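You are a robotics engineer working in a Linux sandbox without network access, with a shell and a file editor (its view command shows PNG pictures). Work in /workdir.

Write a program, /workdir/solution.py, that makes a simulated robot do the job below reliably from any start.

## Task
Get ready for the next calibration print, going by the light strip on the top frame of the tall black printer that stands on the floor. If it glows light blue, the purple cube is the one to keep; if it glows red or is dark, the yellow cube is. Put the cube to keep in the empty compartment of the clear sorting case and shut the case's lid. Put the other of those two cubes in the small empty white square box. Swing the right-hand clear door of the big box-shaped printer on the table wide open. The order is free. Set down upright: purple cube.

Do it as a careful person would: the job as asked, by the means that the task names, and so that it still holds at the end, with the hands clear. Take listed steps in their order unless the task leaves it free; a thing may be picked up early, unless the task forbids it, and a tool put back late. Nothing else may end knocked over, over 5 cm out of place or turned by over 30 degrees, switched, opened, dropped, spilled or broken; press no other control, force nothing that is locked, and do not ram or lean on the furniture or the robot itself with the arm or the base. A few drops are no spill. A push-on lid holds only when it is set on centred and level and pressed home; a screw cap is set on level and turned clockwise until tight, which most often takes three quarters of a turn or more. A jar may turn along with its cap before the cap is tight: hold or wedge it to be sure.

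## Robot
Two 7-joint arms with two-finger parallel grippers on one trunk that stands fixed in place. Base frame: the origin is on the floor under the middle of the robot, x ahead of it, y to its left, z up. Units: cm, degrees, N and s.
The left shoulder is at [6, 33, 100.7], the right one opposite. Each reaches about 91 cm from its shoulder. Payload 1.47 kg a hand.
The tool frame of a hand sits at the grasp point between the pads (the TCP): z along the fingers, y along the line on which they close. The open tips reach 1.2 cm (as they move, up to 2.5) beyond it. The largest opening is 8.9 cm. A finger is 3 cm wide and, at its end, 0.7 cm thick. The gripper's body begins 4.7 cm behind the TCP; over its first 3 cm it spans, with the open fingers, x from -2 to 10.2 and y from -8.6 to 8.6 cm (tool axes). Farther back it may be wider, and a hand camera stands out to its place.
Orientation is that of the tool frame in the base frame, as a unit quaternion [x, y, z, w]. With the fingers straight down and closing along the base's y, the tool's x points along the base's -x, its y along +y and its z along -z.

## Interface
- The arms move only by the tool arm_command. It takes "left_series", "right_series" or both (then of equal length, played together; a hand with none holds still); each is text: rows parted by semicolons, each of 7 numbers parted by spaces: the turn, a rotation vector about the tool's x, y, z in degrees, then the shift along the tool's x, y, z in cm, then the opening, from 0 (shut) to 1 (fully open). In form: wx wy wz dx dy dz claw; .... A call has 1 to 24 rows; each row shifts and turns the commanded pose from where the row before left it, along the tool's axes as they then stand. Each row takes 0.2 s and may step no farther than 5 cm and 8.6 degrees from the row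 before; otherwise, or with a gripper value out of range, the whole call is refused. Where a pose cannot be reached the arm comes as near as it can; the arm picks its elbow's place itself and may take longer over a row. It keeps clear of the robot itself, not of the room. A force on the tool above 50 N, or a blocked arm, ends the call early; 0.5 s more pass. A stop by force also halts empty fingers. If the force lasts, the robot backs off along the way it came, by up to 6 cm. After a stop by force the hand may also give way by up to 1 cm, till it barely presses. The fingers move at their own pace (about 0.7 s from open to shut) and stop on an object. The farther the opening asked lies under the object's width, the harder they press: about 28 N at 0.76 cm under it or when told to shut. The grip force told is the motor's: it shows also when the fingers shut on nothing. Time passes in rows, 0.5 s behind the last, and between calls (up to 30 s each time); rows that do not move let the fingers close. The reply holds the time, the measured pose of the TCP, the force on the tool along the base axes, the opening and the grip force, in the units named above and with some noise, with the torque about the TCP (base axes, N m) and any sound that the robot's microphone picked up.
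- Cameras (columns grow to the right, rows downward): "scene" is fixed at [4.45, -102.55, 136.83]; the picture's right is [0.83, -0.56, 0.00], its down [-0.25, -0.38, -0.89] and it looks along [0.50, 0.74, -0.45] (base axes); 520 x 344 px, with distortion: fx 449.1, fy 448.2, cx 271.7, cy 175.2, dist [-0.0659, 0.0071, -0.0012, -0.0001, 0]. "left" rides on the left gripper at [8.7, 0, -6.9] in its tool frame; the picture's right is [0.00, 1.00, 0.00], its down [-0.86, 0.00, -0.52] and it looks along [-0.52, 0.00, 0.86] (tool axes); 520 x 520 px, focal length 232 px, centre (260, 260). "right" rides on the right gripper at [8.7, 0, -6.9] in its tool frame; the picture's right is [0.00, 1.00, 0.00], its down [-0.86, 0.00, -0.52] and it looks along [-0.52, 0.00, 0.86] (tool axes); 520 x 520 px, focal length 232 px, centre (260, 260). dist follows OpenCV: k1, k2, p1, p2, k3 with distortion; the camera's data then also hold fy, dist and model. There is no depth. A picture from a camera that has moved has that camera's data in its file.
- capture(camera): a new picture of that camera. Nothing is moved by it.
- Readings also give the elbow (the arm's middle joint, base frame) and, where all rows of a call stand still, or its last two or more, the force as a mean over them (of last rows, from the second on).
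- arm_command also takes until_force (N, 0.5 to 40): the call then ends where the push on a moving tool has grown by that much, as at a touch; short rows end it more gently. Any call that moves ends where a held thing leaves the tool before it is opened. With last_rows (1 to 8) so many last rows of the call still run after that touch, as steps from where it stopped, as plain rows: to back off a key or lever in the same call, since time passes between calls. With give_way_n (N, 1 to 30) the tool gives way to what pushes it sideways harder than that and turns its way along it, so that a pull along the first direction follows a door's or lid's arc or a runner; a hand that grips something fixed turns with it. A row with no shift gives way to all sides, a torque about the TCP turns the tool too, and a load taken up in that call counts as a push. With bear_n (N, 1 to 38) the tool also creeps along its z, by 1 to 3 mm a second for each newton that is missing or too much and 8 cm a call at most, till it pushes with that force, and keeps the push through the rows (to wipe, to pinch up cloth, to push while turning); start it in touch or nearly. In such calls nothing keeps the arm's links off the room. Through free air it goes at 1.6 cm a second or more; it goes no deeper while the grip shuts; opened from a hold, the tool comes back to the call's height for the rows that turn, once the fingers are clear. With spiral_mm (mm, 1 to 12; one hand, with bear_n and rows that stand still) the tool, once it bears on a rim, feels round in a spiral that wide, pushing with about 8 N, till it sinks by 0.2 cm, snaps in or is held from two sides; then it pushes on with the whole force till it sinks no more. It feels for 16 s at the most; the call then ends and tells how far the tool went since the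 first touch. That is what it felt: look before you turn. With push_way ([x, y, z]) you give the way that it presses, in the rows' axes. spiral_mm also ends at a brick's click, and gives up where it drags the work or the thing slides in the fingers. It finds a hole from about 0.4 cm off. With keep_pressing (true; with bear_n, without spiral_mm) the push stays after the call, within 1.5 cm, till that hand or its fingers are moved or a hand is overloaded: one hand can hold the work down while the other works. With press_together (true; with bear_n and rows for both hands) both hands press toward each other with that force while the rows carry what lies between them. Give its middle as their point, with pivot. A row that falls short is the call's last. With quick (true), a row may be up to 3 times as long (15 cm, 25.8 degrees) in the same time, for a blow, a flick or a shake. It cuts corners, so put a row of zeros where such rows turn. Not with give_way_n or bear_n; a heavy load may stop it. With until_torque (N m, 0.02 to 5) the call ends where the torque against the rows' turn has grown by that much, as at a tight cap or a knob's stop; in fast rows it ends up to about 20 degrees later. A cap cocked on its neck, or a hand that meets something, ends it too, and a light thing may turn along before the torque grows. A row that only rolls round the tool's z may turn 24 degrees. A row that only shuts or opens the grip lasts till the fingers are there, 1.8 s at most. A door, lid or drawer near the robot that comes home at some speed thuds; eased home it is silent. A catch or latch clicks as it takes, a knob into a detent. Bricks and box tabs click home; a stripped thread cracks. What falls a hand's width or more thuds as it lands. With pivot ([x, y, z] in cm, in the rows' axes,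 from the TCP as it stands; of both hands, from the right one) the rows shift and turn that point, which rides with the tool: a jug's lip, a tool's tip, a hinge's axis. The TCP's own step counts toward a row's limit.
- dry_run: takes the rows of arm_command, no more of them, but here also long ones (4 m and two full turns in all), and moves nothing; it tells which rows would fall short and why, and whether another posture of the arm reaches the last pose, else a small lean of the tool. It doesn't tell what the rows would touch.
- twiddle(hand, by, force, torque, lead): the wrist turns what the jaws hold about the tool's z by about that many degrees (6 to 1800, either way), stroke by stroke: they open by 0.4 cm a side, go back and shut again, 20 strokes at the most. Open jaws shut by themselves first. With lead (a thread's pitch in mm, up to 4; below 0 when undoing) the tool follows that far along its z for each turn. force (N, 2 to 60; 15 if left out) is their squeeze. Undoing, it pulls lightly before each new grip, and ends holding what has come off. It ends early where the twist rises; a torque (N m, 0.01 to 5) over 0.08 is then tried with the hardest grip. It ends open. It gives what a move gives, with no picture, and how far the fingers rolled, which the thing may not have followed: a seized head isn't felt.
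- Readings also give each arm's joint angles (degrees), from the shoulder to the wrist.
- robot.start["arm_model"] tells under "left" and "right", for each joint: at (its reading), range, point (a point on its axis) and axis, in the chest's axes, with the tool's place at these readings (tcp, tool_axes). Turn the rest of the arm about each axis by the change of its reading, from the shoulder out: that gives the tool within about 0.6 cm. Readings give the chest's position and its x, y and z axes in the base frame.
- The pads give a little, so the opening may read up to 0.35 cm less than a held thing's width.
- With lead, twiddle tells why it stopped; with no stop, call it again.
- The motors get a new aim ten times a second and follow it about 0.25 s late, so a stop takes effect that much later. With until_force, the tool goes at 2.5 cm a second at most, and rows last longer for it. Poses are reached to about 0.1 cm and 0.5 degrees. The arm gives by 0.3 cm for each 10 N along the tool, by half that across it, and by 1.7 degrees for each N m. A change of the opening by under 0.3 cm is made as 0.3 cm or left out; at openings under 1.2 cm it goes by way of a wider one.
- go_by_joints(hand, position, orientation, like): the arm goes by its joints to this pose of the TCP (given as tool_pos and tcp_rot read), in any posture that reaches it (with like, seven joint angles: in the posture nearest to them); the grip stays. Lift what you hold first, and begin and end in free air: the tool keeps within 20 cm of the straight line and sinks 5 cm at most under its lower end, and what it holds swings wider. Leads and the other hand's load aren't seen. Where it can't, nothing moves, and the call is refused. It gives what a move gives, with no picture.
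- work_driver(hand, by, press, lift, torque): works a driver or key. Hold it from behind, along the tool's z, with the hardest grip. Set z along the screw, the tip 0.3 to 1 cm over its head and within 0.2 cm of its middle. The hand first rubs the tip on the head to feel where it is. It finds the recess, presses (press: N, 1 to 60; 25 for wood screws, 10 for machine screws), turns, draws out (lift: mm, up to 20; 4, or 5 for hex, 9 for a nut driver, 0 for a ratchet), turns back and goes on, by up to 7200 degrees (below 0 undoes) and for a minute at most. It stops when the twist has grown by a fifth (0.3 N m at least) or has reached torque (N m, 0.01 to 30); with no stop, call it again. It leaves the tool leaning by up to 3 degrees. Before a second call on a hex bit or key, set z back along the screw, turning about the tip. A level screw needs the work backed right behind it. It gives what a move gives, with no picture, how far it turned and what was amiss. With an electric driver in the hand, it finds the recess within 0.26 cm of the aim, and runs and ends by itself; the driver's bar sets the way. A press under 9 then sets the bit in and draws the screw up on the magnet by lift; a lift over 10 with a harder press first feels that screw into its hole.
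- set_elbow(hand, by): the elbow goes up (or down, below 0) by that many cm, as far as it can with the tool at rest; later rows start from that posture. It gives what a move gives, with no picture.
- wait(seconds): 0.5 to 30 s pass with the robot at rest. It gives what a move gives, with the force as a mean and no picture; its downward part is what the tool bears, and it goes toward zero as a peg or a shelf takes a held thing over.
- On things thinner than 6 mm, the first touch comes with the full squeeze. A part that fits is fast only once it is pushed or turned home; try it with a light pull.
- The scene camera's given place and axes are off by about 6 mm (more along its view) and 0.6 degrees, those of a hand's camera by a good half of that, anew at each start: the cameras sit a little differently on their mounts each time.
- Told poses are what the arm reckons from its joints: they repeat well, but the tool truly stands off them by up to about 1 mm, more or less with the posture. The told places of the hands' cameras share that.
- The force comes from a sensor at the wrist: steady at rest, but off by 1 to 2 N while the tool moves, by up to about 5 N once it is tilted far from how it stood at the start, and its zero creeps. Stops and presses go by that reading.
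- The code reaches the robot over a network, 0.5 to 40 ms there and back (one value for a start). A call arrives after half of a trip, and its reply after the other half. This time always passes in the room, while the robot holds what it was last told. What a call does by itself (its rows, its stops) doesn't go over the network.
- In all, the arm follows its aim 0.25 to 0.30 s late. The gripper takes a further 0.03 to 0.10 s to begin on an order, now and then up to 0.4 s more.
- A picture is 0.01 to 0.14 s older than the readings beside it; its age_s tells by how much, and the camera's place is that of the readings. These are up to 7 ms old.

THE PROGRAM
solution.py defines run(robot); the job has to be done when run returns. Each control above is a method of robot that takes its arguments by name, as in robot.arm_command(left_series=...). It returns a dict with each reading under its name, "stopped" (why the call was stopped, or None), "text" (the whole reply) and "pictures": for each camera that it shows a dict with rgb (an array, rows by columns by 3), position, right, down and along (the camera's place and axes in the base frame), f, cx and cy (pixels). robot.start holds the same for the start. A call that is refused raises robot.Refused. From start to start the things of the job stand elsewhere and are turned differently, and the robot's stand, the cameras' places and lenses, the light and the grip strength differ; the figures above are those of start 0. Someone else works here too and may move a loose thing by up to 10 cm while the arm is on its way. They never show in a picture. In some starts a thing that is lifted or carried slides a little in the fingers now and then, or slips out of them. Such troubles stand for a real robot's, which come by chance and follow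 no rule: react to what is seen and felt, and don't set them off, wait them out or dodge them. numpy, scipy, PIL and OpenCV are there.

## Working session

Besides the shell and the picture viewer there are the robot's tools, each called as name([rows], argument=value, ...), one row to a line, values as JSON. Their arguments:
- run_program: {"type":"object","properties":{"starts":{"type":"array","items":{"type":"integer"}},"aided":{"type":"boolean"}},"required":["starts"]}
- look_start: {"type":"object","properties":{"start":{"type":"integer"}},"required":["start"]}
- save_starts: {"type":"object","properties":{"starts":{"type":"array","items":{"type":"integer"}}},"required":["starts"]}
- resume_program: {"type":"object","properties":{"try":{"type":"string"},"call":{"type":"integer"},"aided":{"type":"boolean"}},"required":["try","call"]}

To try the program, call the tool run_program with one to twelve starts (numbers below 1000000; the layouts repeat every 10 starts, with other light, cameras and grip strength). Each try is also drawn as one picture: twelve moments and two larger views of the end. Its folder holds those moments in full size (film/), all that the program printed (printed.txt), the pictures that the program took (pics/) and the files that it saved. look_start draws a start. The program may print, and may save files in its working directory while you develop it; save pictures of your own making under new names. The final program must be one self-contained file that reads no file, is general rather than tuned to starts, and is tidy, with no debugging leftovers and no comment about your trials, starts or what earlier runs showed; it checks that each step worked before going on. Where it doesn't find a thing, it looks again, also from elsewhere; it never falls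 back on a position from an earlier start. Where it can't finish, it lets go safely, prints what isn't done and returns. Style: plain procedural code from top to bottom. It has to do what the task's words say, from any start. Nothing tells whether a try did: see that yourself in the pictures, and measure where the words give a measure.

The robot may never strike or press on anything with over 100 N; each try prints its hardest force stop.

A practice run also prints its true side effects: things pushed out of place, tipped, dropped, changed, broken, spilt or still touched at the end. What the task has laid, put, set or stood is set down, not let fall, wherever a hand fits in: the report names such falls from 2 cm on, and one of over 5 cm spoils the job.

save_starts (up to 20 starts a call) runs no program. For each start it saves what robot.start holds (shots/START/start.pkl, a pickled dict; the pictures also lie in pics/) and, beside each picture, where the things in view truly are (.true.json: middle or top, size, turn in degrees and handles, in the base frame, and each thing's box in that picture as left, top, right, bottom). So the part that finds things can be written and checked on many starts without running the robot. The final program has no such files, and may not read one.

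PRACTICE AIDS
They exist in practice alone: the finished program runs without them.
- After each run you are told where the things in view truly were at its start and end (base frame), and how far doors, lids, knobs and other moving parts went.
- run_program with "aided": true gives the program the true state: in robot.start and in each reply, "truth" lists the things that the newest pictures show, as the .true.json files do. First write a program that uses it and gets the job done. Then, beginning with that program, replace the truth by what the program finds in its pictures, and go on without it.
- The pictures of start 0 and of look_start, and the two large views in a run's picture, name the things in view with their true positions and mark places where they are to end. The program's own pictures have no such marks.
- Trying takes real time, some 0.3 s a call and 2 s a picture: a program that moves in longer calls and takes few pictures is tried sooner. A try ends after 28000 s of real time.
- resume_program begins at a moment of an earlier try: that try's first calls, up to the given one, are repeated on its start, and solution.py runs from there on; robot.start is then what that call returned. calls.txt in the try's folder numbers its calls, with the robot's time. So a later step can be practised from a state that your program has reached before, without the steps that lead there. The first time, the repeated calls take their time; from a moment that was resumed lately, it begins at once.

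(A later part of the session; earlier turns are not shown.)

View /workdir/runs/014_start30/film.png

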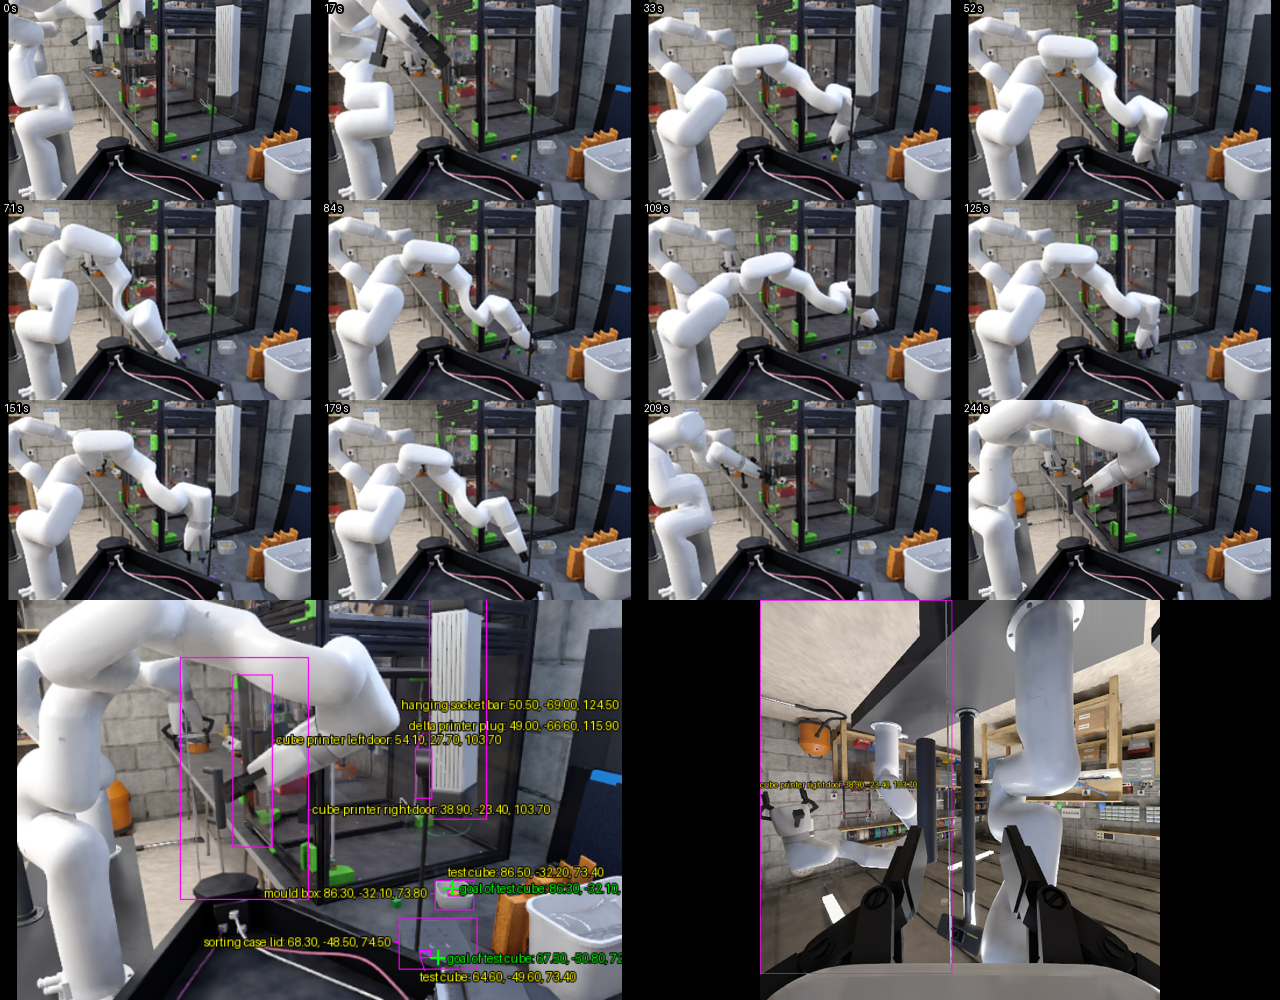

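```bash
cd /workdir && ls && wc -l parts/*.py && cat parts/10_head.py parts/20_arm.py parts/30_room.py parts/40_move.py
```

```text
body.py
cams.pkl
fake.py
greens.pkl
kin.py
m.pkl
mk.sh
mont.py
o1.txt
o2.txt
old_stub.py
parts
pics
runs
shots
solution.py
start0
t1.py
t10.py
t11.py
t12.py
t13.py
t14.py
t15.py
t16.py
t17.py
t18.py
t19.py
t2.py
t20.py
t21.py
t22.py
t23.py
t24.py
t25.py
t26.py
t27.py
t28.py
t29.py
t3.py
t30.py
t31.py
t32.py
t33.py
t34.py
t35.py
t36.py
t4.py
t5.py
t6.py
t7.py
t8.py
t9.py
tl.py
v
vl.py
x1.py
x2.py
x3.py
x4.py
xlib.py
   77 parts/10_head.py
  139 parts/20_arm.py
  167 parts/30_room.py
  242 parts/40_move.py
  144 parts/50_see.py
   40 parts/52_aim.py
   70 parts/54_room.py
   14 parts/56_find.py
  316 parts/57_things.py
  139 parts/60_cubes.py
  126 parts/65_carry.py
   86 parts/70_lid.py
  112 parts/80_door.py
   56 parts/90_run.py
   75 parts/dev.py
 1803 total
"""Sort two test cubes by the delta printer's light strip, shut the sorting case, open the box printer's door.

Units are cm, degrees and N. "Room" coordinates are tied to the box printer and are found from the pictures.
"""
import cv2
import numpy as np
from scipy.ndimage import map_coordinates
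from scipy.optimize import least_squares, minimize
from scipy.spatial.transform import Rotation

HANDS = ("left", "right")
UP = np.array([0.0, 0.0, 1.0])
RNG = np.random.default_rng(0)

NOW = {}     # the robot's latest readings
WORLD = {}   # what has been found so far: the room's pose, the cubes, the box, the case, the door


class Trouble(Exception):
    """A step that could not be carried out."""


class Unreachable(Trouble):
    """A place that no arm can get to."""


def unit(v):
    v = np.asarray(v, float)
    return v / np.linalg.norm(v, axis=-1, keepdims=True)


def turn(axis, angle):
    """Rotation matrices about one axis, for one angle or an array of them."""
    x, y, z = axis
    k = np.array([[0, -z, y], [z, 0, -x], [-y, x, 0]], float)
    a = np.radians(np.asarray(angle, float))[..., None, None]
    return np.eye(3) + np.sin(a) * k + (1 - np.cos(a)) * (k @ k)


def about_z(angle):
    return turn((0, 0, 1), angle)


def about_y(angle):
    return turn((0, 1, 0), angle)


def rotate(rot, v):
    return (rot @ np.asarray(v, float)[..., None])[..., 0]


def flip(rot):
    return np.swapaxes(rot, -1, -2)


def turn_between(a, b):
    """Rotation vectors (radians, base axes) that take orientations a to b."""
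    return Rotation.from_matrix(b @ flip(a)).as_rotvec()


def grid(*ranges):
    """All combinations of the given values, one array for each range."""
    return [g.ravel() for g in np.meshgrid(*[np.asarray(r, float) for r in ranges], indexing="ij")]


def wrap(angle, period=360.0):
    return (angle + period / 2) % period - period / 2


def pointing(heading, tilt, flipped=0):
    """Tool with level jaws, leaning by tilt from straight down so that its fingers point along heading.

    The camera is on the lower side; flipped puts it on the upper side.
    """
    return about_z(heading) @ about_y(180 - np.asarray(tilt, float)) @ about_z(180 * np.asarray(flipped, float))


# ---------------------------------------------------------------- the arms' geometry

# Right arm stretched upright, measured from its shoulder. The left arm is its mirror image.
JOINT_AXES = [(0, 0, 1), (0, 1, 0)] * 3 + [(0, 0, 1)]
JOINT_POINTS = np.array([[0, 0, 0], [0, 0, 0], [0, 0, 29.3], [5.25, 0, 29.3],
                         [-2.5, 0, 63.55], [-2.5, 0, 63.55], [-10.1, 0, 73.25]])
TCP_POINT = np.array([-10.1, 0, 88.23])
JOINT_SIGNS = {"left": np.array([-1, 1, -1, 1, -1, 1, -1]), "right": np.ones(7)}
JOINT_LOW = np.array([-170, -112, -170, 25, -170, -90, -170])
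JOINT_HIGH = np.array([170, 114, 170, 172, 170, 172, 170])
JOINT_LEVERS = np.radians([60, 70, 45, 55, 24, 28, 11])   # cm of sweep for each degree

# Link, two end points, radius.
LINK_SHAPES = [
    (0, (0, 0, -24), (0, 0, -12), 5.2),
    (1, (0, 0, -8), (0, 0, 0), 5.3), (1, (0, 3.5, 0), (0, 7.2, 0), 5.3),
    (2, (0, 7.6, 4), (0, 7.2, 12.5), 5.2), (2, (0, 3.5, 12.5), (0, 0, 12.5), 5.0), (2, (0, 0, 16), (0, 0, 20), 4.5),
    (3, (1, 0, 24), (5.25, 2.2, 29.3), 4.8), (3, (5.25, -2, 29.3), (5.25, -6.3, 29.3), 5.5),
    (4, (2.5, -6.5, 33), (-2.5, -6.2, 38.5), 5.2), (4, (-2.5, -3, 38.5), (-2.5, 0, 38.5), 4.6),
    (5, (-2.5, 0, 42), (-2.5, 0, 49), 4.4), (5, (-2.5, -2.5, 52.5), (-2.5, -5, 57), 3.9),
    (5, (-2.5, -5, 60.3), (-2.5, -4.8, 63.55), 3.9),
    (6, (-2.5, -1, 63.55), (-2.5, 2.2, 63.55), 4.0), (6, (-6.3, 1, 63.7), (-6.3, 1, 66.5), 4.2),
    (6, (-10.1, 0, 63.3), (-10.1, 0, 72.5), 4.2)]
# Gripper body and camera as balls in the tool frame.
HAND_BALLS = [(0, 2, -12.8, 3.8), (0, -2, -12.8, 3.8), (0, 2.3, -9.8, 3.5), (0, -2.3, -9.8, 3.5),
              (0, 3, -7, 2.8), (0, 0, -7, 2.8), (0, -3, -7, 2.8), (0, 4.6, -15.7, 1.5), (0, -4.6, -15.7, 1.5),
              (-3.7, 0, -8.7, 2.1), (-3.7, 0, -10.7, 2.1), (8.8, 0, -7.7, 2.2), (6.5, 0, -9.3, 1.2), (4.5, 0, -10.5, 1.2)]
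GRIPPER, KNUCKLE, PAD = 7, 8, 9   # numbered on from the links
FULL_OPENING, PAD_WIDTH = 8.9, 3.0


def shoulder(hand):
    return np.array([6.0, 33.0 if hand == "left" else -33.0, NOW["chest position"][2]])


def link_frames(hand, q):
    """Frames of links 0 to 7 for rows of joint angles. The last one is the tool frame."""
    q = np.atleast_2d(q) * JOINT_SIGNS[hand]
    rots, places = [np.broadcast_to(np.eye(3), (len(q), 3, 3))], [np.broadcast_to(shoulder(hand), (len(q), 3))]
    for axis, point, angle in zip(JOINT_AXES, JOINT_POINTS, q.T):
        rot = rots[-1] @ turn(axis, angle)
        places.append(places[-1] + rots[-1] @ point - rot @ point)
        rots.append(rot)
    places[7] = places[7] + rots[7] @ TCP_POINT
    rots[7] = rots[7] * [-1, -1, 1]
    return rots, places


def tool_pose(hand, q):
    rots, places = link_frames(hand, q)
    return places[7], rots[7]


def postures(hand, pos, rot, step=5.0):
    """Joint angles that reach the given tool poses, and the index of the pose that each row reaches."""
    pos, rot = np.reshape(pos, (-1, 3)), np.reshape(rot, (-1, 3, 3))
    index, q7 = grid(range(len(pos)), np.arange(-168, 169, step))
    index, q7 = index.astype(int), q7 + RNG.uniform(-step / 2, step / 2, len(q7))
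    rot6 = (rot * [-1, -1, 1])[index] @ about_z(-q7)
    span = pos[index] + rot6 @ (JOINT_POINTS[5] - TCP_POINT) - shoulder(hand)
    upper, fore = JOINT_POINTS[3], JOINT_POINTS[4] - JOINT_POINTS[3]
    bend = ((span ** 2).sum(1) - upper @ upper - fore @ fore) / (2 * np.linalg.norm(upper) * np.linalg.norm(fore))
    q4 = np.degrees(np.arccos(np.clip(bend, -1, 1)) + np.arccos(unit(upper) @ unit(fore)))
    local = about_y(-q4) @ upper + fore
    wrist_axis = rot6[:, :, 1]
    across = span - wrist_axis * (span * wrist_axis).sum(1, keepdims=True)
    share = local[:, 2] / (np.linalg.norm(across, axis=1) + 1e-9)
    keep = (abs(bend) < 1) & (abs(share) < 1)
    index, q7, q4, rot6, span, local, wrist_axis, across, share = (
        a[keep] for a in (index, q7, q4, rot6, span, local, wrist_axis, across, share))
    found = []
    for side in (1, -1):
        aside = side * np.sqrt(1 - share ** 2)[:, None] * np.cross(wrist_axis, unit(across))
        z4 = share[:, None] * unit(across) + aside
        x4 = (span - local[:, 2:] * z4) / local[:, :1]
        rot4 = np.stack([x4, np.cross(z4, x4), z4], axis=-1)
        a, b = rot4 @ about_y(-q4), flip(rot4) @ rot6
        q5, q6 = np.arctan2(-b[:, 0, 1], b[:, 1, 1]), np.arctan2(-b[:, 2, 0], b[:, 2, 2])
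        for lean in (1, -1):
            q1, q3 = np.arctan2(lean * a[:, 1, 2], lean * a[:, 0, 2]), np.arctan2(lean * a[:, 2, 1], -lean * a[:, 2, 0])
            q2 = lean * np.arccos(np.clip(a[:, 2, 2], -1, 1))
            found.append(np.degrees(np.c_[q1, q2, q3, np.radians(q4), q5, q6, np.radians(q7)]))
    q, index = np.concatenate(found) * JOINT_SIGNS[hand], np.tile(index, 4)
    keep = slack(q) > 0
    return q[keep], index[keep]


def slack(q):
    """Degrees to the nearest joint limit."""
    return np.minimum(q - JOINT_LOW, JOINT_HIGH - q).min(-1)


def follow(hand, q, pos, rot):
    """The postures that the least joint motion leads to at nearby tool poses, and how far these are missed."""
    q = np.array(np.atleast_2d(q), float)
    for last in (False, False, False, True):
        rots, places = link_frames(hand, q)
        error = np.c_[pos - places[7], 20 * turn_between(rots[7], rot)]
        if last:
            return q, np.linalg.norm(error, axis=1)
        axes = np.stack([rots[j] @ JOINT_AXES[j] * JOINT_SIGNS[hand][j] for j in range(7)], axis=1)
        arms = np.stack([places[7] - places[j] - rots[j] @ JOINT_POINTS[j] for j in range(7)], axis=1)
        jac = np.concatenate([np.cross(axes, arms), 20 * axes], axis=2)
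        change = np.degrees(rotate(jac, np.linalg.solve(flip(jac) @ jac + 0.5 * np.eye(6), error[..., None])[..., 0]))
        q = np.clip(q + change / np.maximum(1, abs(change).max(1, keepdims=True) / 12), JOINT_LOW, JOINT_HIGH)


def tip_reach(opening):
    """How far the fingertips stand beyond the TCP: the linkage carries them outward as they close."""
    return float(np.interp(opening, [0, 2, 4, 6, 7.5, 8.9], [2.45, 2.5, 2.38, 2.05, 1.67, 1.2]))


def hand_balls(opening):
    """Balls round the gripper in the tool frame, and the part that each belongs to."""
    half, tip = opening / 2, tip_reach(opening)
    knuckle, elbow = np.array([half + 1.0, tip - 4.6]), np.array([4.3 + 0.39 * opening, -4.1 - 0.27 * opening])
    links = [(0.6, *knuckle, 0.85), (-0.6, *knuckle, 0.85), (0, *(knuckle + elbow) / 2, 1.1), (0, *elbow, 1.1)]
    pads = [(x, half + 0.33, tip - back, 0.38) for x in (-1.17, 1.17) for back in (0.33, 1.3, 2.4, 3.6)]
    pads += [(0, half + 0.33, tip - 0.33, 0.38), (0, half + 0.7, tip - 1.5, 0.75), (0, half + 0.7, tip - 3.0, 0.75)]
    finger = np.array(links + pads)
    parts = [KNUCKLE] * len(links) + [PAD] * len(pads)
    return np.r_[HAND_BALLS, finger, finger * [1, -1, 1, 1]], [GRIPPER] * len(HAND_BALLS) + 2 * parts


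def arm_balls(hand, q, opening):
    """Middles (postures x balls x 3), radii and link numbers of the balls round an arm."""
    rots, places = link_frames(hand, q)
    mirror = [1, -1 if hand == "left" else 1, 1]
    middles, radii, links = [], [], []
    for link, a, b, radius in LINK_SHAPES:
        points = np.linspace(a, b, 2 + int(np.linalg.norm(np.subtract(a, b)) / 4.3)) * mirror
        middles.append(points @ flip(rots[link]) + places[link][:, None])
        radii += [radius] * len(points)
        links += [link] * len(points)
    balls, parts = hand_balls(opening)
    middles.append(balls[:, :3] @ flip(rots[7]) + places[7][:, None])
    return np.concatenate(middles, axis=1).astype(np.float32), np.r_[radii, balls[:, 3]], np.r_[links, parts]


# ---------------------------------------------------------------- what is in the way

TABLE_TOP = 72.0
# Furniture in room coordinates: low corner, high corner.
FURNITURE = {
    "table": ((49.3, -78, 60), (125, 200, TABLE_TOP)),
    "printer": ((53.8, -20.05, 72), (118.5, 47, 174)),
    "right hinges": ((52.6, -19.8, 80), (54, -14, 129)),
    "left hinges": ((52.6, 41, 80), (54, 46.6, 129)),
    "top flap": ((51.5, -20, 134), (54, 47, 150)),
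    "left handle": ((49.7, 15.9, 99), (54, 17.7, 112.5)),
    "first post": ((79.1, -58, 72), (85, -52.1, 87)),
    "posts": ((86, -59, 72), (113, -51.8, 91)),
    "tub": ((79.5, -82, 72), (114, -56.5, 86)),
    "bag in the tub": ((80, -80, 72), (98, -60, 91)),
    "boards": ((112, -75, 72), (125, -20, 135)),
    "socket bar": ((46.5, -73, 111), (54, -64.5, 138)),
    "socket cable": ((49.3, -70.3, 138), (51.8, -67.8, 220)),
    "cord": ((47.3, -67.6, 0), (49.5, -65.4, 113)),
    "shelves": ((0, -160, 0), (125, -93, 135)),
    "ceiling": ((-200, -200, 205), (200, 200, 220))}
DELTA_POSTS = np.array([[26.8, -49.9], [4.6, -85.5], [46.5, -87.0]])
DELTA_TOP = 99.5
# The robot's own stand, in the base frame.
STAND = {"plate": ((-17, -46, 68), (17, 46, 74)), "mast": ((-13.5, -3.5, 74), (-6.5, 3.5, 165)),
         "head": ((-15, -8, 147), (4, 8, 166))}

DOOR_HINGE = np.array([53.5, -16.9, 0.0])
DOOR_WIDTH, DOOR_BOTTOM, DOOR_TOP, DOOR_STOP = 30.4, 74.5, 133.0, 120.0
DOOR_INSET = 0.6                             # from the hinge line back to the pane's middle
HANDLE = np.array([-2.9, 26.9, 105.8])       # middle of the bar, from the hinge line of the shut door

CUBE_SIZE = 2.0
BOX_WIDTH, BOX_HEIGHT, BOX_FLOOR = 8.4, 3.5, 0.3
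# The case's frame: origin on the table under the middle of the hinge, x toward the front, y along the hinge.
CASE_DEPTH, CASE_LENGTH, CASE_HEIGHT, CASE_FLOOR = 12.6, 20.0, 2.2, 0.3
LID_AXIS_HEIGHT, LID_DEPTH, LID_OPEN = 2.4, 13.3, 100.0


def in_room(points):
    """Room coordinates to base coordinates."""
    return np.asarray(points, float) @ about_z(WORLD["room"][2]).T + [*WORLD["room"][:2], 0]


def to_room(points):
    return (np.asarray(points, float) - [*WORLD["room"][:2], 0]) @ about_z(WORLD["room"][2])


def block(origin, rot, low, high):
    """A box given by two corners in a frame, as middle, axes and half sizes."""
    return origin + rotate(rot, np.add(low, high) / 2), rot, np.subtract(high, low) / 2


def door_frame(angle):
    return WORLD["hinge"], about_z(WORLD["room"][2] + np.asarray(angle, float))


def door_blocks(angle):
    frame = door_frame(angle)
    return {"door": block(*frame, (DOOR_INSET - 0.3, 0, DOOR_BOTTOM), (DOOR_INSET + 0.3, DOOR_WIDTH, DOOR_TOP)),
            "handle": block(*frame, HANDLE - [0.8, 0.8, 6.7], HANDLE + [3.2, 0.8, 6.7])}


def thing_frame(name):
    x, y, yaw = WORLD[name]
    return np.array([x, y, TABLE_TOP]), about_z(yaw)


def case_coordinates(name):
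    origin, rot = thing_frame("case")
    return (thing_frame(name)[0] - origin) @ rot


def lies_in_case(name):
    x, y, _ = case_coordinates(name)
    return 0 < x < CASE_DEPTH and abs(y) < CASE_LENGTH / 2


def cube_foot(name):
    return thing_frame(name)[0] + CASE_FLOOR * UP * lies_in_case(name)


def lid_frame(angle):
    origin, rot = thing_frame("case")
    return origin + LID_AXIS_HEIGHT * UP, rot @ about_y(-np.asarray(angle, float))


def lid_block(angle):
    return block(*lid_frame(angle), (0, -CASE_LENGTH / 2, -0.2), (LID_DEPTH, CASE_LENGTH / 2, 0.2))


def obstacles():
    """Everything known to be in the way, by name, as blocks in the base frame."""
    room = in_room([0, 0, 0]), about_z(WORLD["room"][2])
    found = {name: block(*room, *corners) for name, corners in FURNITURE.items()}
    found.update({name: block(np.zeros(3), np.eye(3), *corners) for name, corners in STAND.items()})
    for k in range(3):
        a, b = DELTA_POSTS[k], DELTA_POSTS[(k + 1) % 3]
        frame = in_room([*a, 0]), room[1] @ about_z(np.degrees(np.arctan2(*(b - a)[::-1])))
        length = np.linalg.norm(b - a)
        found[f"delta side {k}"] = block(*frame, (-4.8, -5.5, 0), (length + 4.8, 5.5, DELTA_TOP))
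    found["delta middle"] = block(*room, (14, -90, 0), (42, -64, DELTA_TOP + 1))
    found.update(door_blocks(WORLD["door"]))
    for name in ("purple", "yellow", "green"):
        if name in WORLD:
            found[name] = block(*thing_frame(name), (-1, -1, 0), (1, 1, CUBE_SIZE + 0.1))
    if "box" in WORLD:
        half, (origin, rot) = BOX_WIDTH / 2, thing_frame("box")
        for k in range(4):
            frame = origin, rot @ about_z(90 * k)
            found[f"box wall {k}"] = block(*frame, (half - 0.5, -half, 0), (half, half, BOX_HEIGHT))
            found[f"box corner {k}"] = block(*frame, (half - 1.0, half - 1.0, 0), (half, half, BOX_HEIGHT))
    if "case" in WORLD:
        half = CASE_LENGTH / 2
        found["case"] = block(*thing_frame("case"), (0, -half, 0), (CASE_DEPTH, half, CASE_HEIGHT))
        found["lid"] = lid_block(WORLD["lid"])
    else:
        found["what may stand on the table"] = block(*room, (54, -62, TABLE_TOP), (112, -20, TABLE_TOP + 16))
    return found


def block_gap(middles, radii, middle, rot, half):
    """Gaps between balls (postures x balls) and one block."""
    middle, rot, half = (np.asarray(a, np.float32) for a in (middle, rot, half))
    local = abs((middles - middle) @ rot) - half
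    outside = np.maximum(local, 0)
    return np.sqrt(np.einsum("...i,...i", outside, outside)) - radii.astype(np.float32)


def ball_gaps(a, a_radii, b, b_radii):
    square = (a * a).sum(-1)[..., None] + (b * b).sum(-1)[..., None, :] - 2 * a @ flip(b)
    return np.sqrt(np.maximum(square, 0)) - (a_radii[:, None] + b_radii).astype(np.float32)


def clearance(hand, q, opening=None, without=(), touching=(), close=False, instead=None):
    """The least gap between an arm and everything else, for rows of joint angles.

    Obstacles named in without are left out, and those in touching are left out for the pads. instead holds
    blocks that replace the present ones. close credits the gripper with some room, as its place is known far
    better than the elbow's.
    """
    opening = NOW[hand + "_opening"] if opening is None else opening
    middles, radii, links = arm_balls(hand, q, opening)
    credit = np.float32(close * np.interp(links, [6, GRIPPER, KNUCKLE, PAD], [0, 0.8, 1.5, 1.7]))
    low, high = middles.min(0), middles.max(0)
    least = np.full(len(middles), 7.0)
    for name, (middle, rot, half) in {**obstacles(), **(instead or {})}.items():
        reach = abs(rot) @ half + 7 + radii[:, None]
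        use = np.all((middle + reach > low) & (middle - reach < high), axis=1)
        use &= (links > (1 if name in STAND else 0)) & ((links < PAD) | (name not in touching))
        if use.any() and name not in without:
            least = np.minimum(least, (block_gap(middles[:, use], radii[use], middle, rot, half) + credit[use]).min(1))
    near, far = links <= 5, (links >= 3) & (links <= GRIPPER)
    apart = (links[far][None] - links[near][:, None] >= 3) | ((links[near] == 5)[:, None] & (links[far] == GRIPPER))
    own = ball_gaps(middles[:, near], radii[near], middles[:, far], radii[far])
    own += np.where((links[near] <= 1)[:, None] & (links[far] >= 6), -1.0, 2.0)   # the arm shies away from its own base
    least = np.minimum(least, own[:, apart].min(1))
    if "other arm" not in without:
        other = HANDS[1 - HANDS.index(hand)]
        theirs, their_radii, their_links = arm_balls(other, joints(other), NOW[other + "_opening"])
        use = np.all((theirs[0] > low.min(0) - 18) & (theirs[0] < high.max(0) + 18), axis=1) & (their_links < PAD)
        if use.any():
            gaps = ball_gaps(middles[:, links > 0], radii[links > 0], theirs[0, use], their_radii[use])
            least = np.minimum(least, gaps.min((1, 2)) - 1.0)
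    return least


# ---------------------------------------------------------------- moving

# Clearances: sought on the way through free air, good and least for planned work, and where a move is broken off.
TRAVEL_GAP, GOOD_GAP, LEAST_GAP, ALARM_GAP = 3.0, 3.0, 1.8, 1.4


def order(robot, control, **arguments):
    """Use one of the robot's controls and keep its readings."""
    try:
        reply = getattr(robot, control)(**arguments)
    except robot.Refused as why:
        raise Trouble(f"{control} was refused: {why}")
    NOW.update(reply)
    NOW["clicks"] = NOW.get("clicks", 0) + ("click" in reply["text"])
    return reply


def joints(hand):
    return np.array(NOW[hand + "_joint angles"], float)


def hand_pose(hand):
    return np.array(NOW[hand + "_tool_pos"], float), Rotation.from_quat(NOW[hand + "_tcp_rot"]).as_matrix()


def sweep(a, b):
    """Roughly how far, in cm, the arm's parts travel between two postures."""
    return np.linalg.norm((np.asarray(b) - a) * JOINT_LEVERS, axis=-1)


def between(a, b):
    return np.linspace(a, b, 2 + int(sweep(a, b) / 1.5))


def plan_path(hand, goal):
    """Postures from the present one to the goal, with clear straight joint moves between them."""
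    ends = np.array([joints(hand), goal])
    end_gaps = clearance(hand, ends)

    def clear_part(a, b, gap):
        q = between(a, b)
        need = np.minimum(gap, (end_gaps - 0.3 + 0.04 * sweep(q[:, None], ends)).min(1))
        good = np.cumprod(clearance(hand, q) >= need).astype(bool)
        return q[good], good[-1]

    for gap in (TRAVEL_GAP, 0.6 * TRAVEL_GAP):
        path = list(ends) if clear_part(*ends, gap)[1] else grow_trees(ends, lambda a, b: clear_part(a, b, gap))
        if path is not None:
            break
    else:
        raise Trouble(f"no clear way for the {hand} arm")
    for _ in range(60 if len(path) > 2 else 0):
        dense = [(k, q) for k in range(len(path) - 1) for q in between(path[k], path[k + 1])]
        (i, a), (j, b) = (dense[n] for n in sorted(RNG.integers(len(dense), size=2)))
        if i < j and clear_part(a, b, gap)[1]:
            path = path[:i + 1] + [a, b] + path[j + 1:]
    short = [0]
    while short[-1] < len(path) - 1:
        start = short[-1]
        short.append(next((k for k in range(len(path) - 1, start + 1, -1) if clear_part(path[start], path[k], gap)[1]),
                          start + 1))
    return [path[k] for k in short]


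def grow_trees(ends, clear_part):
    """Grow a tree of postures from each end until the two meet."""
    trees = [[(end, None)] for end in ends]

    def extend(tree, target):
        parent = int(sweep(np.array([node for node, _ in tree]), target).argmin())
        q, whole = clear_part(tree[parent][0], target)
        for node in ([*q[8:-1:8], q[-1]] if whole else q[4:-2:8]):
            tree.append((node, parent))
            parent = len(tree) - 1
        return whole

    def branch(tree):
        nodes, k = [], len(tree) - 1
        while k is not None:
            nodes.append(tree[k][0])
            k = tree[k][1]
        return nodes

    for attempt in range(900):
        one, other = trees[attempt % 2], trees[1 - attempt % 2]
        size = len(one)
        around = one[RNG.integers(size)][0] if attempt % 3 else ends.mean(0)
        extend(one, np.clip(around + RNG.normal(0, RNG.choice([12, 30, 60]), 7), JOINT_LOW, JOINT_HIGH))
        if len(one) > size and extend(other, one[-1][0]):
            return branch(trees[0])[::-1] + branch(trees[1])[1:]
    return None


def swing_arm(robot, hand, goal):
    """Bring an arm to a posture by its joints, through free air."""
    for _ in range(6):
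        path = plan_path(hand, goal)
        stops = [q for a, b in zip(path, path[1:])
                 for q in np.linspace(a, b, 2 + int(max(sweep(a, b) / 26, abs(b - a).max() / 45)))[1:]]
        for k, q in enumerate(stops):
            pos, rot = tool_pose(hand, q)
            reply = order(robot, "go_by_joints", hand=hand, position=pos[0].tolist(),
                          orientation=Rotation.from_matrix(rot[0]).as_quat().tolist(), like=q.tolist())
            if reply["stopped"]:
                raise Trouble(f"the {hand} arm was stopped on its way: {reply['stopped']}")
            if k == len(stops) - 1:
                return
            planned = clearance(hand, between(q, stops[k + 1])).min()
            if clearance(hand, between(joints(hand), stops[k + 1])).min() < min(planned - 0.7, 1.5):
                break
    raise Trouble(f"the {hand} arm keeps straying from its way")


def glide(start_pos, start_rot, pos, rot, step=1.5):
    """Poses along a straight move, the start left out."""
    spin = turn_between(start_rot, rot)
    count = int(max(np.linalg.norm(pos - start_pos) / step, np.degrees(np.linalg.norm(spin)) / min(7, 4 * step))) + 1
    shares = np.arange(1, count + 1)[:, None] / count
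    return start_pos + shares * (pos - start_pos), Rotation.from_rotvec(shares * spin).as_matrix() @ start_rot


def run_poses(robot, hand, places, rots, opening, **options):
    """Lead the tool through a list of poses, one row each. Returns the reply of the last call."""
    rots = np.broadcast_to(rots, (len(places), 3, 3))
    for first in range(0, len(places), 24):
        pos, rot = hand_pose(hand)
        rows = []
        for next_pos, next_rot in zip(places[first:first + 24], rots[first:first + 24]):
            spin = Rotation.from_matrix(rot.T @ next_rot).as_rotvec(degrees=True)
            rows.append(" ".join(f"{v:.4f}" for v in (*spin, *rot.T @ (next_pos - pos), min(opening / FULL_OPENING, 1))))
            pos, rot = next_pos, next_rot
        reply = order(robot, "arm_command", **{hand + "_series": "; ".join(rows)}, **options)
        if reply["stopped"]:
            break
    return reply


def move(robot, hand, pos, rot, opening, step=1.5, **options):
    return run_poses(robot, hand, *glide(*hand_pose(hand), pos, rot, step), opening, **options)


def set_opening(robot, hand, opening):
    return order(robot, "arm_command", **{hand + "_series": f"0 0 0 0 0 0 {min(opening / FULL_OPENING, 1):.4f}"})


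def merit(hand, q, gap, enough=3.5):
    """How good postures are to go to: roomy, near, and away from joint limits and singular postures."""
    return (np.minimum(gap, enough) - 0.012 * sweep(joints(hand), q) - 0.06 * np.maximum(0, 15 - slack(q))
            - 0.06 * np.maximum(0, 12 - abs(q[:, 1])) - 0.04 * np.maximum(0, 15 - abs(q[:, 5])))


def rehearse(hand, q, steps, least=0.5, jitter=0.0):
    """Predict how the arm would follow a row of tool poses from each of the postures q.

    Each step holds places, orientations (one for all, or one for each posture) and the scene for clearance().
    jitter shakes the joints by so many degrees before each step, to show how far the prediction can be trusted.
    Returns the postures at each step and their clearance, lessened near joint limits; it is -inf once they fail.
    """
    q, alive = np.array(q, float), np.arange(len(q))
    trail, gaps = np.zeros((len(steps), *q.shape)), np.full((len(steps), len(q)), -np.inf)
    for k, (pos, rot, scene) in enumerate(steps):
        if not len(alive):
            break
        reached, miss = follow(hand, q[alive] + RNG.normal(0, jitter, (len(alive), 7)),
                               np.broadcast_to(pos, (len(q), 3))[alive], np.broadcast_to(rot, (len(q), 3, 3))[alive])
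        gap = np.minimum(clearance(hand, reached, **scene), 1.0 + 0.25 * slack(reached))
        gap = np.minimum(gap, 6.0 - 0.15 * abs(reached - q[alive]).max(1))
        q[alive] = trail[k, alive] = reached
        good = (miss < 0.15) & (gap > least)
        alive = alive[good]
        gaps[k, alive] = gap[good]
    return trail, gaps


def some(count, limit):
    return np.sort(RNG.permutation(count)[:limit])


def path_gap(hand, places, rots, **scene):
    """The least clearance that the arm would have if it followed these poses now."""
    return rehearse(hand, joints(hand)[None], [(pos, rot, scene) for pos, rot in zip(places, rots)])[1].min()


def lead(robot, hand, places, rots, opening, scene, **options):
    """Follow poses a few at a time while the arm's actual posture promises a clear way. Returns how many were reached."""
    rots = np.broadcast_to(rots, (len(places), 3, 3))
    for first in range(0, len(places), 8):
        if (path_gap(hand, places[first:first + 10], rots[first:first + 10], **scene) < ALARM_GAP
                or run_poses(robot, hand, places[first:first + 8], rots[first:first + 8], opening, **options)["stopped"]):
            return first
    return len(places)


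def way_out(hand, q, **scene):
    """The posture at the end of a short straight move from a narrow place into freer air, if it needs one."""
    start_gap = clearance(hand, q, **scene)[0]
    if start_gap > (5.0 if scene.get("close") else 3.5):
        return None
    (pos,), (rot,) = tool_pose(hand, q)
    shifts = unit(0.5 * UP - 0.5 * rot[:, 2] + RNG.normal(0, 0.6, (120, 3))) * RNG.uniform(3, 9, (120, 1))
    steps = [(pos + share * shifts, rot, scene) for share in np.linspace(0, 1, 7)[1:]]
    trail, gaps = rehearse(hand, np.tile(q, (len(shifts), 1)), steps, min(start_gap, 2.0) - 0.6)
    best = (gaps[-1] + gaps.min(0) + gaps.mean(0)).argmax()
    return trail[-1, best] if gaps[-1, best] > start_gap + 0.3 else None


def leave(robot, hand, **scene):
    """Draw the hand out of a narrow place."""
    out = way_out(hand, joints(hand), **scene)
    if out is not None:
        (pos,), (rot,) = tool_pose(hand, out)
        move(robot, hand, pos, rot, NOW[hand + "_opening"], step=0.5, until_force=12)


def travel(robot, hand, goal, **scene):
    """Bring an arm to a posture, with straight guarded moves where it starts or ends in a narrow place."""
    (pos,), (rot,) = tool_pose(hand, goal)
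    direct = glide(*hand_pose(hand), pos, rot)
    if sweep(joints(hand), goal) > 8 or path_gap(hand, *direct, **scene) < LEAST_GAP:
        leave(robot, hand, close=True)
        outside = way_out(hand, goal, **scene)
        swing_arm(robot, hand, goal if outside is None else outside)
        if outside is None:
            return
    if move(robot, hand, pos, rot, NOW[hand + "_opening"], step=0.5, until_force=12)["stopped"]:
        raise Trouble(f"the {hand} hand met something on its way")


def park(robot, hand):
    """Fold an idle arm away from the door's swing and from the other arm."""
    q1, q2, q4, q6 = grid(np.arange(-160, 161, 10), (-35, -15), (115, 140), (35, 65))
    q = np.c_[q1, q2, 0 * q1, q4, 0 * q1, q6, np.full(len(q1), np.clip(joints(hand)[6], -120, 120))]
    q = np.r_[q, joints(hand)[None]]
    middles, radii, links = arm_balls(hand, q, NOW[hand + "_opening"])
    other = shoulder(HANDS[1 - HANDS.index(hand)]) + 15 * UP
    busy = np.minimum(np.linalg.norm((middles - WORLD["hinge"])[..., :2], axis=-1) - DOOR_WIDTH,
                      np.linalg.norm(middles - other, axis=-1) - 30) - radii
    outreach = np.linalg.norm((middles - shoulder(hand))[..., :2], axis=-1).max(1)
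    score = (np.minimum(clearance(hand, q), 4) + 0.25 * np.minimum(busy[:, links > 2].min(1), 22)
             - 0.1 * np.maximum(outreach, 35) - 0.004 * sweep(joints(hand), q))
    if score.argmax() < len(q) - 1:
        travel(robot, hand, q[score.argmax()])
```

```bash
cd /workdir && cat parts/50_see.py parts/52_aim.py parts/54_room.py parts/56_find.py
```

```text
# ---------------------------------------------------------------- pictures

CAMERA_PLACE = np.array([8.66, 0, -6.95])
CAMERA_AXES = np.array([[0, 1, 0], [-0.856, 0, -0.517], [-0.517, 0, 0.856]])   # right, down, along; in the tool frame
# Half of the open hand's outline as its camera sees it: the two ends of a finger's edges, and the body's rim.
FINGER_EDGES = np.array([[(1.5, 5.28, -2.3), (1.5, 5.28, 0.8)], [(1.5, 5.05, 1.15), (1.5, 4.65, 1.15)],
                         [(1.1, 4.46, 1.14), (-1.1, 4.46, 1.14)], [(-1.45, 4.46, 0.7), (-1.45, 4.46, -2.2)]])
BODY_RIM = np.c_[(2.7, 2.64, 2.56, 2.26, 1.78, 1.29), (0, 2.6, 3.3, 4.0, 4.7, 5.3), np.full(6, -4.7)]
MOUNT_PLAY = np.array([0.25, 0.25, 0.4, 0.3, 0.3, 0.3])   # usual shift and turn of a hand's camera, in its own axes
GRIPPER_ROW = 425   # the gripper's body fills a hand camera's picture from about this row down
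MOUNTS = {}         # for each hand's camera: what it has shown of the open hand, and its shift and turn


def as_view(shot, camera):
    """A picture with what is needed to measure in it."""
    view = {"camera": camera, "rgb": shot["rgb"], "eye": np.array(shot["position"], float),
            "axes": np.array([shot["right"], shot["down"], shot["along"]], float),
            "focal": np.array([shot["f"], shot.get("fy", shot["f"])]), "centre": np.array([shot["cx"], shot["cy"]]) - 0.5,
            "distortion": np.array(shot.get("dist", np.zeros(5)), float),
            "brightness": np.log(shot["rgb"].astype(np.float32).mean(2) + 12)}
    if camera in HANDS:
        view.update(tool=hand_pose(camera), opening=NOW[camera + "_opening"], holding=holds_cube(camera))
        mount = MOUNTS.setdefault(camera, {"gradients": [], "error": np.zeros(6)})
        if view["opening"] > FULL_OPENING - 0.1 and len(mount["gradients"]) < 4:
            calibrate(view, mount)
        view["eye"] += mount["error"][:3] @ view["axes"]
        view["axes"] = Rotation.from_rotvec(mount["error"][3:], degrees=True).as_matrix().T @ view["axes"]
    return view


def picture(robot, camera):
    return as_view(robot.capture(camera=camera)["pictures"][camera], camera)


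def project(view, points):
    """Pixels of points in the base frame; far outside the picture for points that the lens doesn't take in."""
    local = (np.asarray(points, float) - view["eye"]) @ view["axes"].T
    x, y = np.moveaxis(local[..., :2] / np.maximum(local[..., 2:], 1e-3), -1, 0)
    k1, k2, p1, p2, k3 = view["distortion"]
    r = np.minimum(x * x + y * y, 1.5)
    gain = 1 + r * (k1 + r * (k2 + r * k3))
    bent = np.stack([x * gain + 2 * p1 * x * y + p2 * (r + 2 * x * x), y * gain + p1 * (r + 2 * y * y) + 2 * p2 * x * y], -1)
    return np.where(local[..., 2:] > 0.5, view["centre"] + view["focal"] * bent, -1e4)


def on_level(view, pixels, height):
    """Where the lines of sight through pixels reach a height."""
    flat = (np.reshape(pixels, (-1, 1, 2)) - view["centre"]) / view["focal"]
    rays = np.c_[cv2.undistortPoints(flat, np.eye(3), view["distortion"])[:, 0], np.ones(len(flat))] @ view["axes"]
    return view["eye"] + rays * ((height - view["eye"][2]) / rays[:, 2])[:, None]


def sample(image, pixels):
    """Values of a one-channel image between its pixels; 0 outside."""
    return map_coordinates(image, [pixels[..., 1], pixels[..., 0]], order=1)


def in_picture(view, pixels, margin=2):
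    return np.all((pixels > margin) & (pixels < np.array(view["rgb"].shape[1::-1]) - 1 - margin), axis=-1)


def slopes(image, blur=0.9, strong=0.04):
    """The gradient of an image as two images, with strong edges counting no more than clear ones."""
    dy, dx = np.gradient(cv2.GaussianBlur(image, (0, 0), blur))
    return np.array([dx, dy]) / (np.hypot(dx, dy) + strong)


def edge_strength(gradient, pixels):
    """How much brighter it gets toward the right of lines (... x points x 2), at each of their points."""
    way = np.gradient(pixels, axis=-2)
    way /= np.linalg.norm(way, axis=-1, keepdims=True) + 1e-9
    return sample(gradient[1], pixels) * way[..., 0] - sample(gradient[0], pixels) * way[..., 1]


def polish(score, start, steps):
    """Climb from start to the nearest peak of score."""
    simplex = np.r_[[start], start + np.diag(steps)]
    return minimize(lambda x: -score(x), start, method="Nelder-Mead",
                    options={"initial_simplex": simplex, "xatol": 0.004, "fatol": 1e-3}).x


def calibrate(view, mount):
    """Find how a hand's camera really sits, by where its pictures show the open hand."""
    edges = np.r_[FINGER_EDGES, np.stack([BODY_RIM[:-1], BODY_RIM[1:]], axis=1)]
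    on_body = np.tile(np.arange(len(edges)) >= len(FINGER_EDGES), 2)[:, None]
    edges = np.r_[edges, edges[:, ::-1] * [1, -1, 1]]
    outline = (np.linspace(edges[:, 0], edges[:, 1], 8, axis=1) - CAMERA_PLACE) @ CAMERA_AXES.T

    def match(shift, spin, gradient):
        local = (outline - shift[..., None, None, :]) @ Rotation.from_rotvec(spin, degrees=True).as_matrix()
        strength = edge_strength(gradient, view["centre"] + view["focal"] * local[..., :2] / local[..., 2:])
        return (np.where(on_body, strength, abs(strength)).sum((-1, -2))
                - 0.3 * ((shift / MOUNT_PLAY[:3]) ** 2).sum(-1) - 1.0 * ((spin / MOUNT_PLAY[3:]) ** 2).sum())

    shifts = np.stack(grid(*[np.linspace(-3, 3, 23) * play for play in MOUNT_PLAY[:3]]), axis=1)
    mount["votes"] = mount.get("votes", 0) + match(shifts, np.zeros(3), slopes(view["brightness"], 2, 0.05))
    mount["gradients"].append(slopes(view["brightness"], strong=0.1))
    mount["error"] = polish(lambda x: np.mean([match(x[:3], x[3:], gradient) for gradient in mount["gradients"]]),
                            np.r_[shifts[mount["votes"].argmax()], 0, 0, 0], [0.04] * 3 + [0.2] * 3)


def colour_ratios(view):
    """Logarithms of red and blue over green, with the picture's colour cast taken out."""
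    if "ratios" not in view:
        logs = np.log(cv2.GaussianBlur(view["rgb"].astype(np.float32), (0, 0), 0.6) + 10)
        ratios = np.array([logs[..., 0] - logs[..., 1], logs[..., 2] - logs[..., 1]])
        view["ratios"] = ratios - np.median(ratios[:, logs[..., 1] > np.log(60)], axis=1)[:, None, None]
    return view["ratios"]


def corners(low, high):
    return np.stack(grid(*zip(low, high)), axis=1)


def silhouette(pixels, count=48):
    """Evenly spaced points round the convex hull of pixels, with its inside on their right."""
    hull = pixels[cv2.convexHull(pixels.astype(np.float32), returnPoints=False)[:, 0]]
    hull = np.r_[hull, hull[:1]]
    along = np.r_[0, np.cumsum(np.linalg.norm(np.diff(hull, axis=0), axis=1))]
    spots = (np.arange(count) + 0.5) / count * along[-1]
    return np.stack([np.interp(spots, along, hull[:, 0]), np.interp(spots, along, hull[:, 1])], axis=-1)


def free_part(view):
    """The part of a hand camera's picture that the hand itself leaves free, as ones and zeros."""
    if "free" not in view:
        view["free"] = np.ones(view["brightness"].shape, np.float32)
        (pos, rot), (balls, parts) = view["tool"], hand_balls(view["opening"])
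        for part, side in zip(*grid((KNUCKLE, PAD), (-1, 1))):
            group = balls[(np.array(parts) == part) & (side * balls[:, 1] > 0)]
            points = (group[:, None, :3] + group[:, None, 3:] * corners((-1.1,) * 3, (1.1,) * 3)).reshape(-1, 3)
            points = np.r_[points, [[1.2, side * 1.2, -5.0]]] if part == KNUCKLE else points
            cv2.fillConvexPoly(view["free"], cv2.convexHull(np.int32(project(view, pos + points @ rot.T))), 0)
        if view["holding"]:
            load = corners((-2.2, -1.3, -1), (2.2, 1.3, 3.4))
            cv2.fillConvexPoly(view["free"], cv2.convexHull(np.int32(project(view, pos + load @ rot.T))), 0)
        view["free"][GRIPPER_ROW:] = 0
    return view["free"]


def unhidden(view, pixels):
    return sample(free_part(view), pixels) > 0.99


# ---------------------------------------------------------------- aiming a hand camera

CAMERA_SIGHT = unit([-0.28, 0, 0.96])   # a line of sight halfway between the fingertips and the picture's top


def viewpoint(hand, target, toward_eye, distances, spread):
    """The best posture for a hand's camera to see the target from within spread degrees of a direction."""
    count = 1500
    aside = unit(np.cross(toward_eye, RNG.normal(size=(count, 3))))
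    off = np.radians(spread) * np.sqrt(RNG.uniform(size=(count, 1)))
    sight = -(np.cos(off) * unit(toward_eye) + np.sin(off) * aside)
    distance = RNG.uniform(*distances, size=(count, 1))
    right = unit(np.cross(sight, RNG.normal(size=(count, 3))))
    in_tool = np.stack([[0, 1, 0], np.cross(CAMERA_SIGHT, [0, 1, 0]), CAMERA_SIGHT], axis=-1)
    rot = np.stack([right, np.cross(sight, right), sight], axis=-1) @ in_tool.T
    q, index = postures(hand, target - distance * sight - rot @ CAMERA_PLACE, rot, step=12)
    if not len(q):
        return None, -np.inf
    cost = np.degrees(off[index, 0]) / spread + (distance[index, 0] - distances[0]) / np.ptp(distances)
    pick = np.argsort(0.5 * cost - merit(hand, q, 0) + RNG.uniform(0, 1.5, len(q)))[:2500]
    q, cost = q[pick], cost[pick]
    gap = clearance(hand, q)
    score = np.where(gap > 2.0, merit(hand, q, gap) - 0.5 * cost, -np.inf)
    return q[score.argmax()], score.max()


def look(robot, hands, target, toward_eye, distances, spread=15):
    """Take a picture of the target with whichever of the hands gets there best."""
    for wider in (1, 2):
        choices = [viewpoint(hand, target, toward_eye, (distances[0], distances[1] * (0.6 + 0.4 * wider)), spread * wider)
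                   for hand in hands]
        best = int(np.argmax([score for _, score in choices]))
        if np.isfinite(choices[best][1]):
            travel(robot, hands[best], choices[best][0])
            return picture(robot, hands[best])
    raise Unreachable("no camera can be brought to where it is needed")




# ---------------------------------------------------------------- finding the room

PRINTER_FRONT = np.array([54.0, 13.35, 0.0])   # on the floor under the middle of the box printer's front


def green_parts():
    """The box printer's green hinges, catches and motor mounts, as corner points in room coordinates."""
    hinge, catch = corners((53, -20.1, 81.25), (54.75, -15.1, 88)), corners((53.5, 11.4, 73.7), (54.4, 15.4, 74.8))
    mount = np.array([(x, y, z) for z in (75.1, 78.1)
                      for x, y in ((58.7, -16), (57.4, -9), (61.7, -8.8), (66.7, -13.2), (66.5, -16.8))])
    one_side = [hinge, hinge + 39.8 * UP, mount]
    other_side = [part * [1, -1, 1] + [0, 2 * PRINTER_FRONT[1], 0] for part in one_side]
    return one_side + other_side + [catch, catch + 59 * UP, corners((108.5, 11.4, 73.5), (113.7, 15.4, 78.4))]


def greenness(view):
    red, blue = colour_ratios(view)
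    return np.clip(np.minimum(-red, -0.5 * blue) / 0.3, 0, 1)


def from_front(points, x, y, yaw):
    """Room points in the base frame, were the printer's front at x, y and turned by yaw."""
    return (points - PRINTER_FRONT) @ flip(about_z(yaw)) + np.stack([x, y, 0 * x], axis=-1)[..., None, :]


def rough_front(views):
    """The pose of the printer's front that brings its green parts nearest to green in the pictures."""
    middles = np.array([part.mean(0) for part in green_parts()])
    x, y = grid(np.arange(20, 100, 2.5), np.arange(-50, 100, 2.5))
    yaws = np.arange(-90, 91, 3.0)
    votes = np.zeros((len(yaws), len(x)))
    for view in views:
        green = cv2.morphologyEx(np.uint8(greenness(view) > 0.7), cv2.MORPH_OPEN, np.ones((2, 2), np.uint8))
        away = cv2.distanceTransform(1 - green, cv2.DIST_L2, 3) / view["focal"][0]
        for k, yaw in enumerate(yaws):
            points = from_front(middles, x, y, yaw)
            pixels = project(view, points)
            miss = sample(away, pixels) * ((points - view["eye"]) @ view["axes"][2])
            votes[k] += ((np.exp(-(miss / 2.5) ** 2) - 0.15) * in_picture(view, pixels)).sum(1)
    peaks = []
    for _ in range(4):
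        k, n = np.unravel_index(votes.argmax(), votes.shape)
        peaks.append(np.array([x[n], y[n], yaws[k]]))
        votes[np.ix_(abs(yaws - yaws[k]) < 4, np.hypot(x - x[n], y - y[n]) < 3)] = -np.inf
    return peaks


def locate_room(views):
    """Set the room's pose from pictures that show the box printer. Returns how well its green parts match."""
    parts = green_parts()

    def match(pose, gradients):
        total = 0.0
        for view, gradient in zip(views, gradients):
            for part in parts:
                pixels = project(view, from_front(part, *pose))
                if in_picture(view, pixels, -40).all():
                    total += edge_strength(gradient, silhouette(pixels)).mean() * (1 if view["camera"] in HANDS else 0.3)
        return total

    poses = rough_front(views)
    for blur in (4, 2, 1):
        gradients = [slopes(greenness(view), blur, 0.1 / blur) for view in views]
        poses = [polish(lambda p: match(p, gradients), pose, [0.3 * blur] * 3) for pose in poses]
        poses = sorted(poses, key=lambda p: -match(p, gradients))[:blur // 2 or 1]
    x, y, yaw = poses[0]
    WORLD["room"] = (*from_front(np.zeros((1, 3)), x, y, yaw)[0, :2], yaw)
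    return match(poses[0], gradients)


def find_room(robot):
    """Find the room from the first pictures, or from more pictures taken with the hands turned."""
    views = [as_view(shot, camera) for camera, shot in robot.start["pictures"].items()]
    for roll in (35, -70, None):
        if locate_room(views) > 1.5:
            WORLD.update({"hinge": in_room(DOOR_HINGE), "first views": views})
            return
        for hand in HANDS if roll else ():
            pos, rot = hand_pose(hand)
            move(robot, hand, pos, rot @ about_z(roll), FULL_OPENING, until_force=8)
            views.append(picture(robot, hand))
    raise Trouble("the box printer was not found")
```

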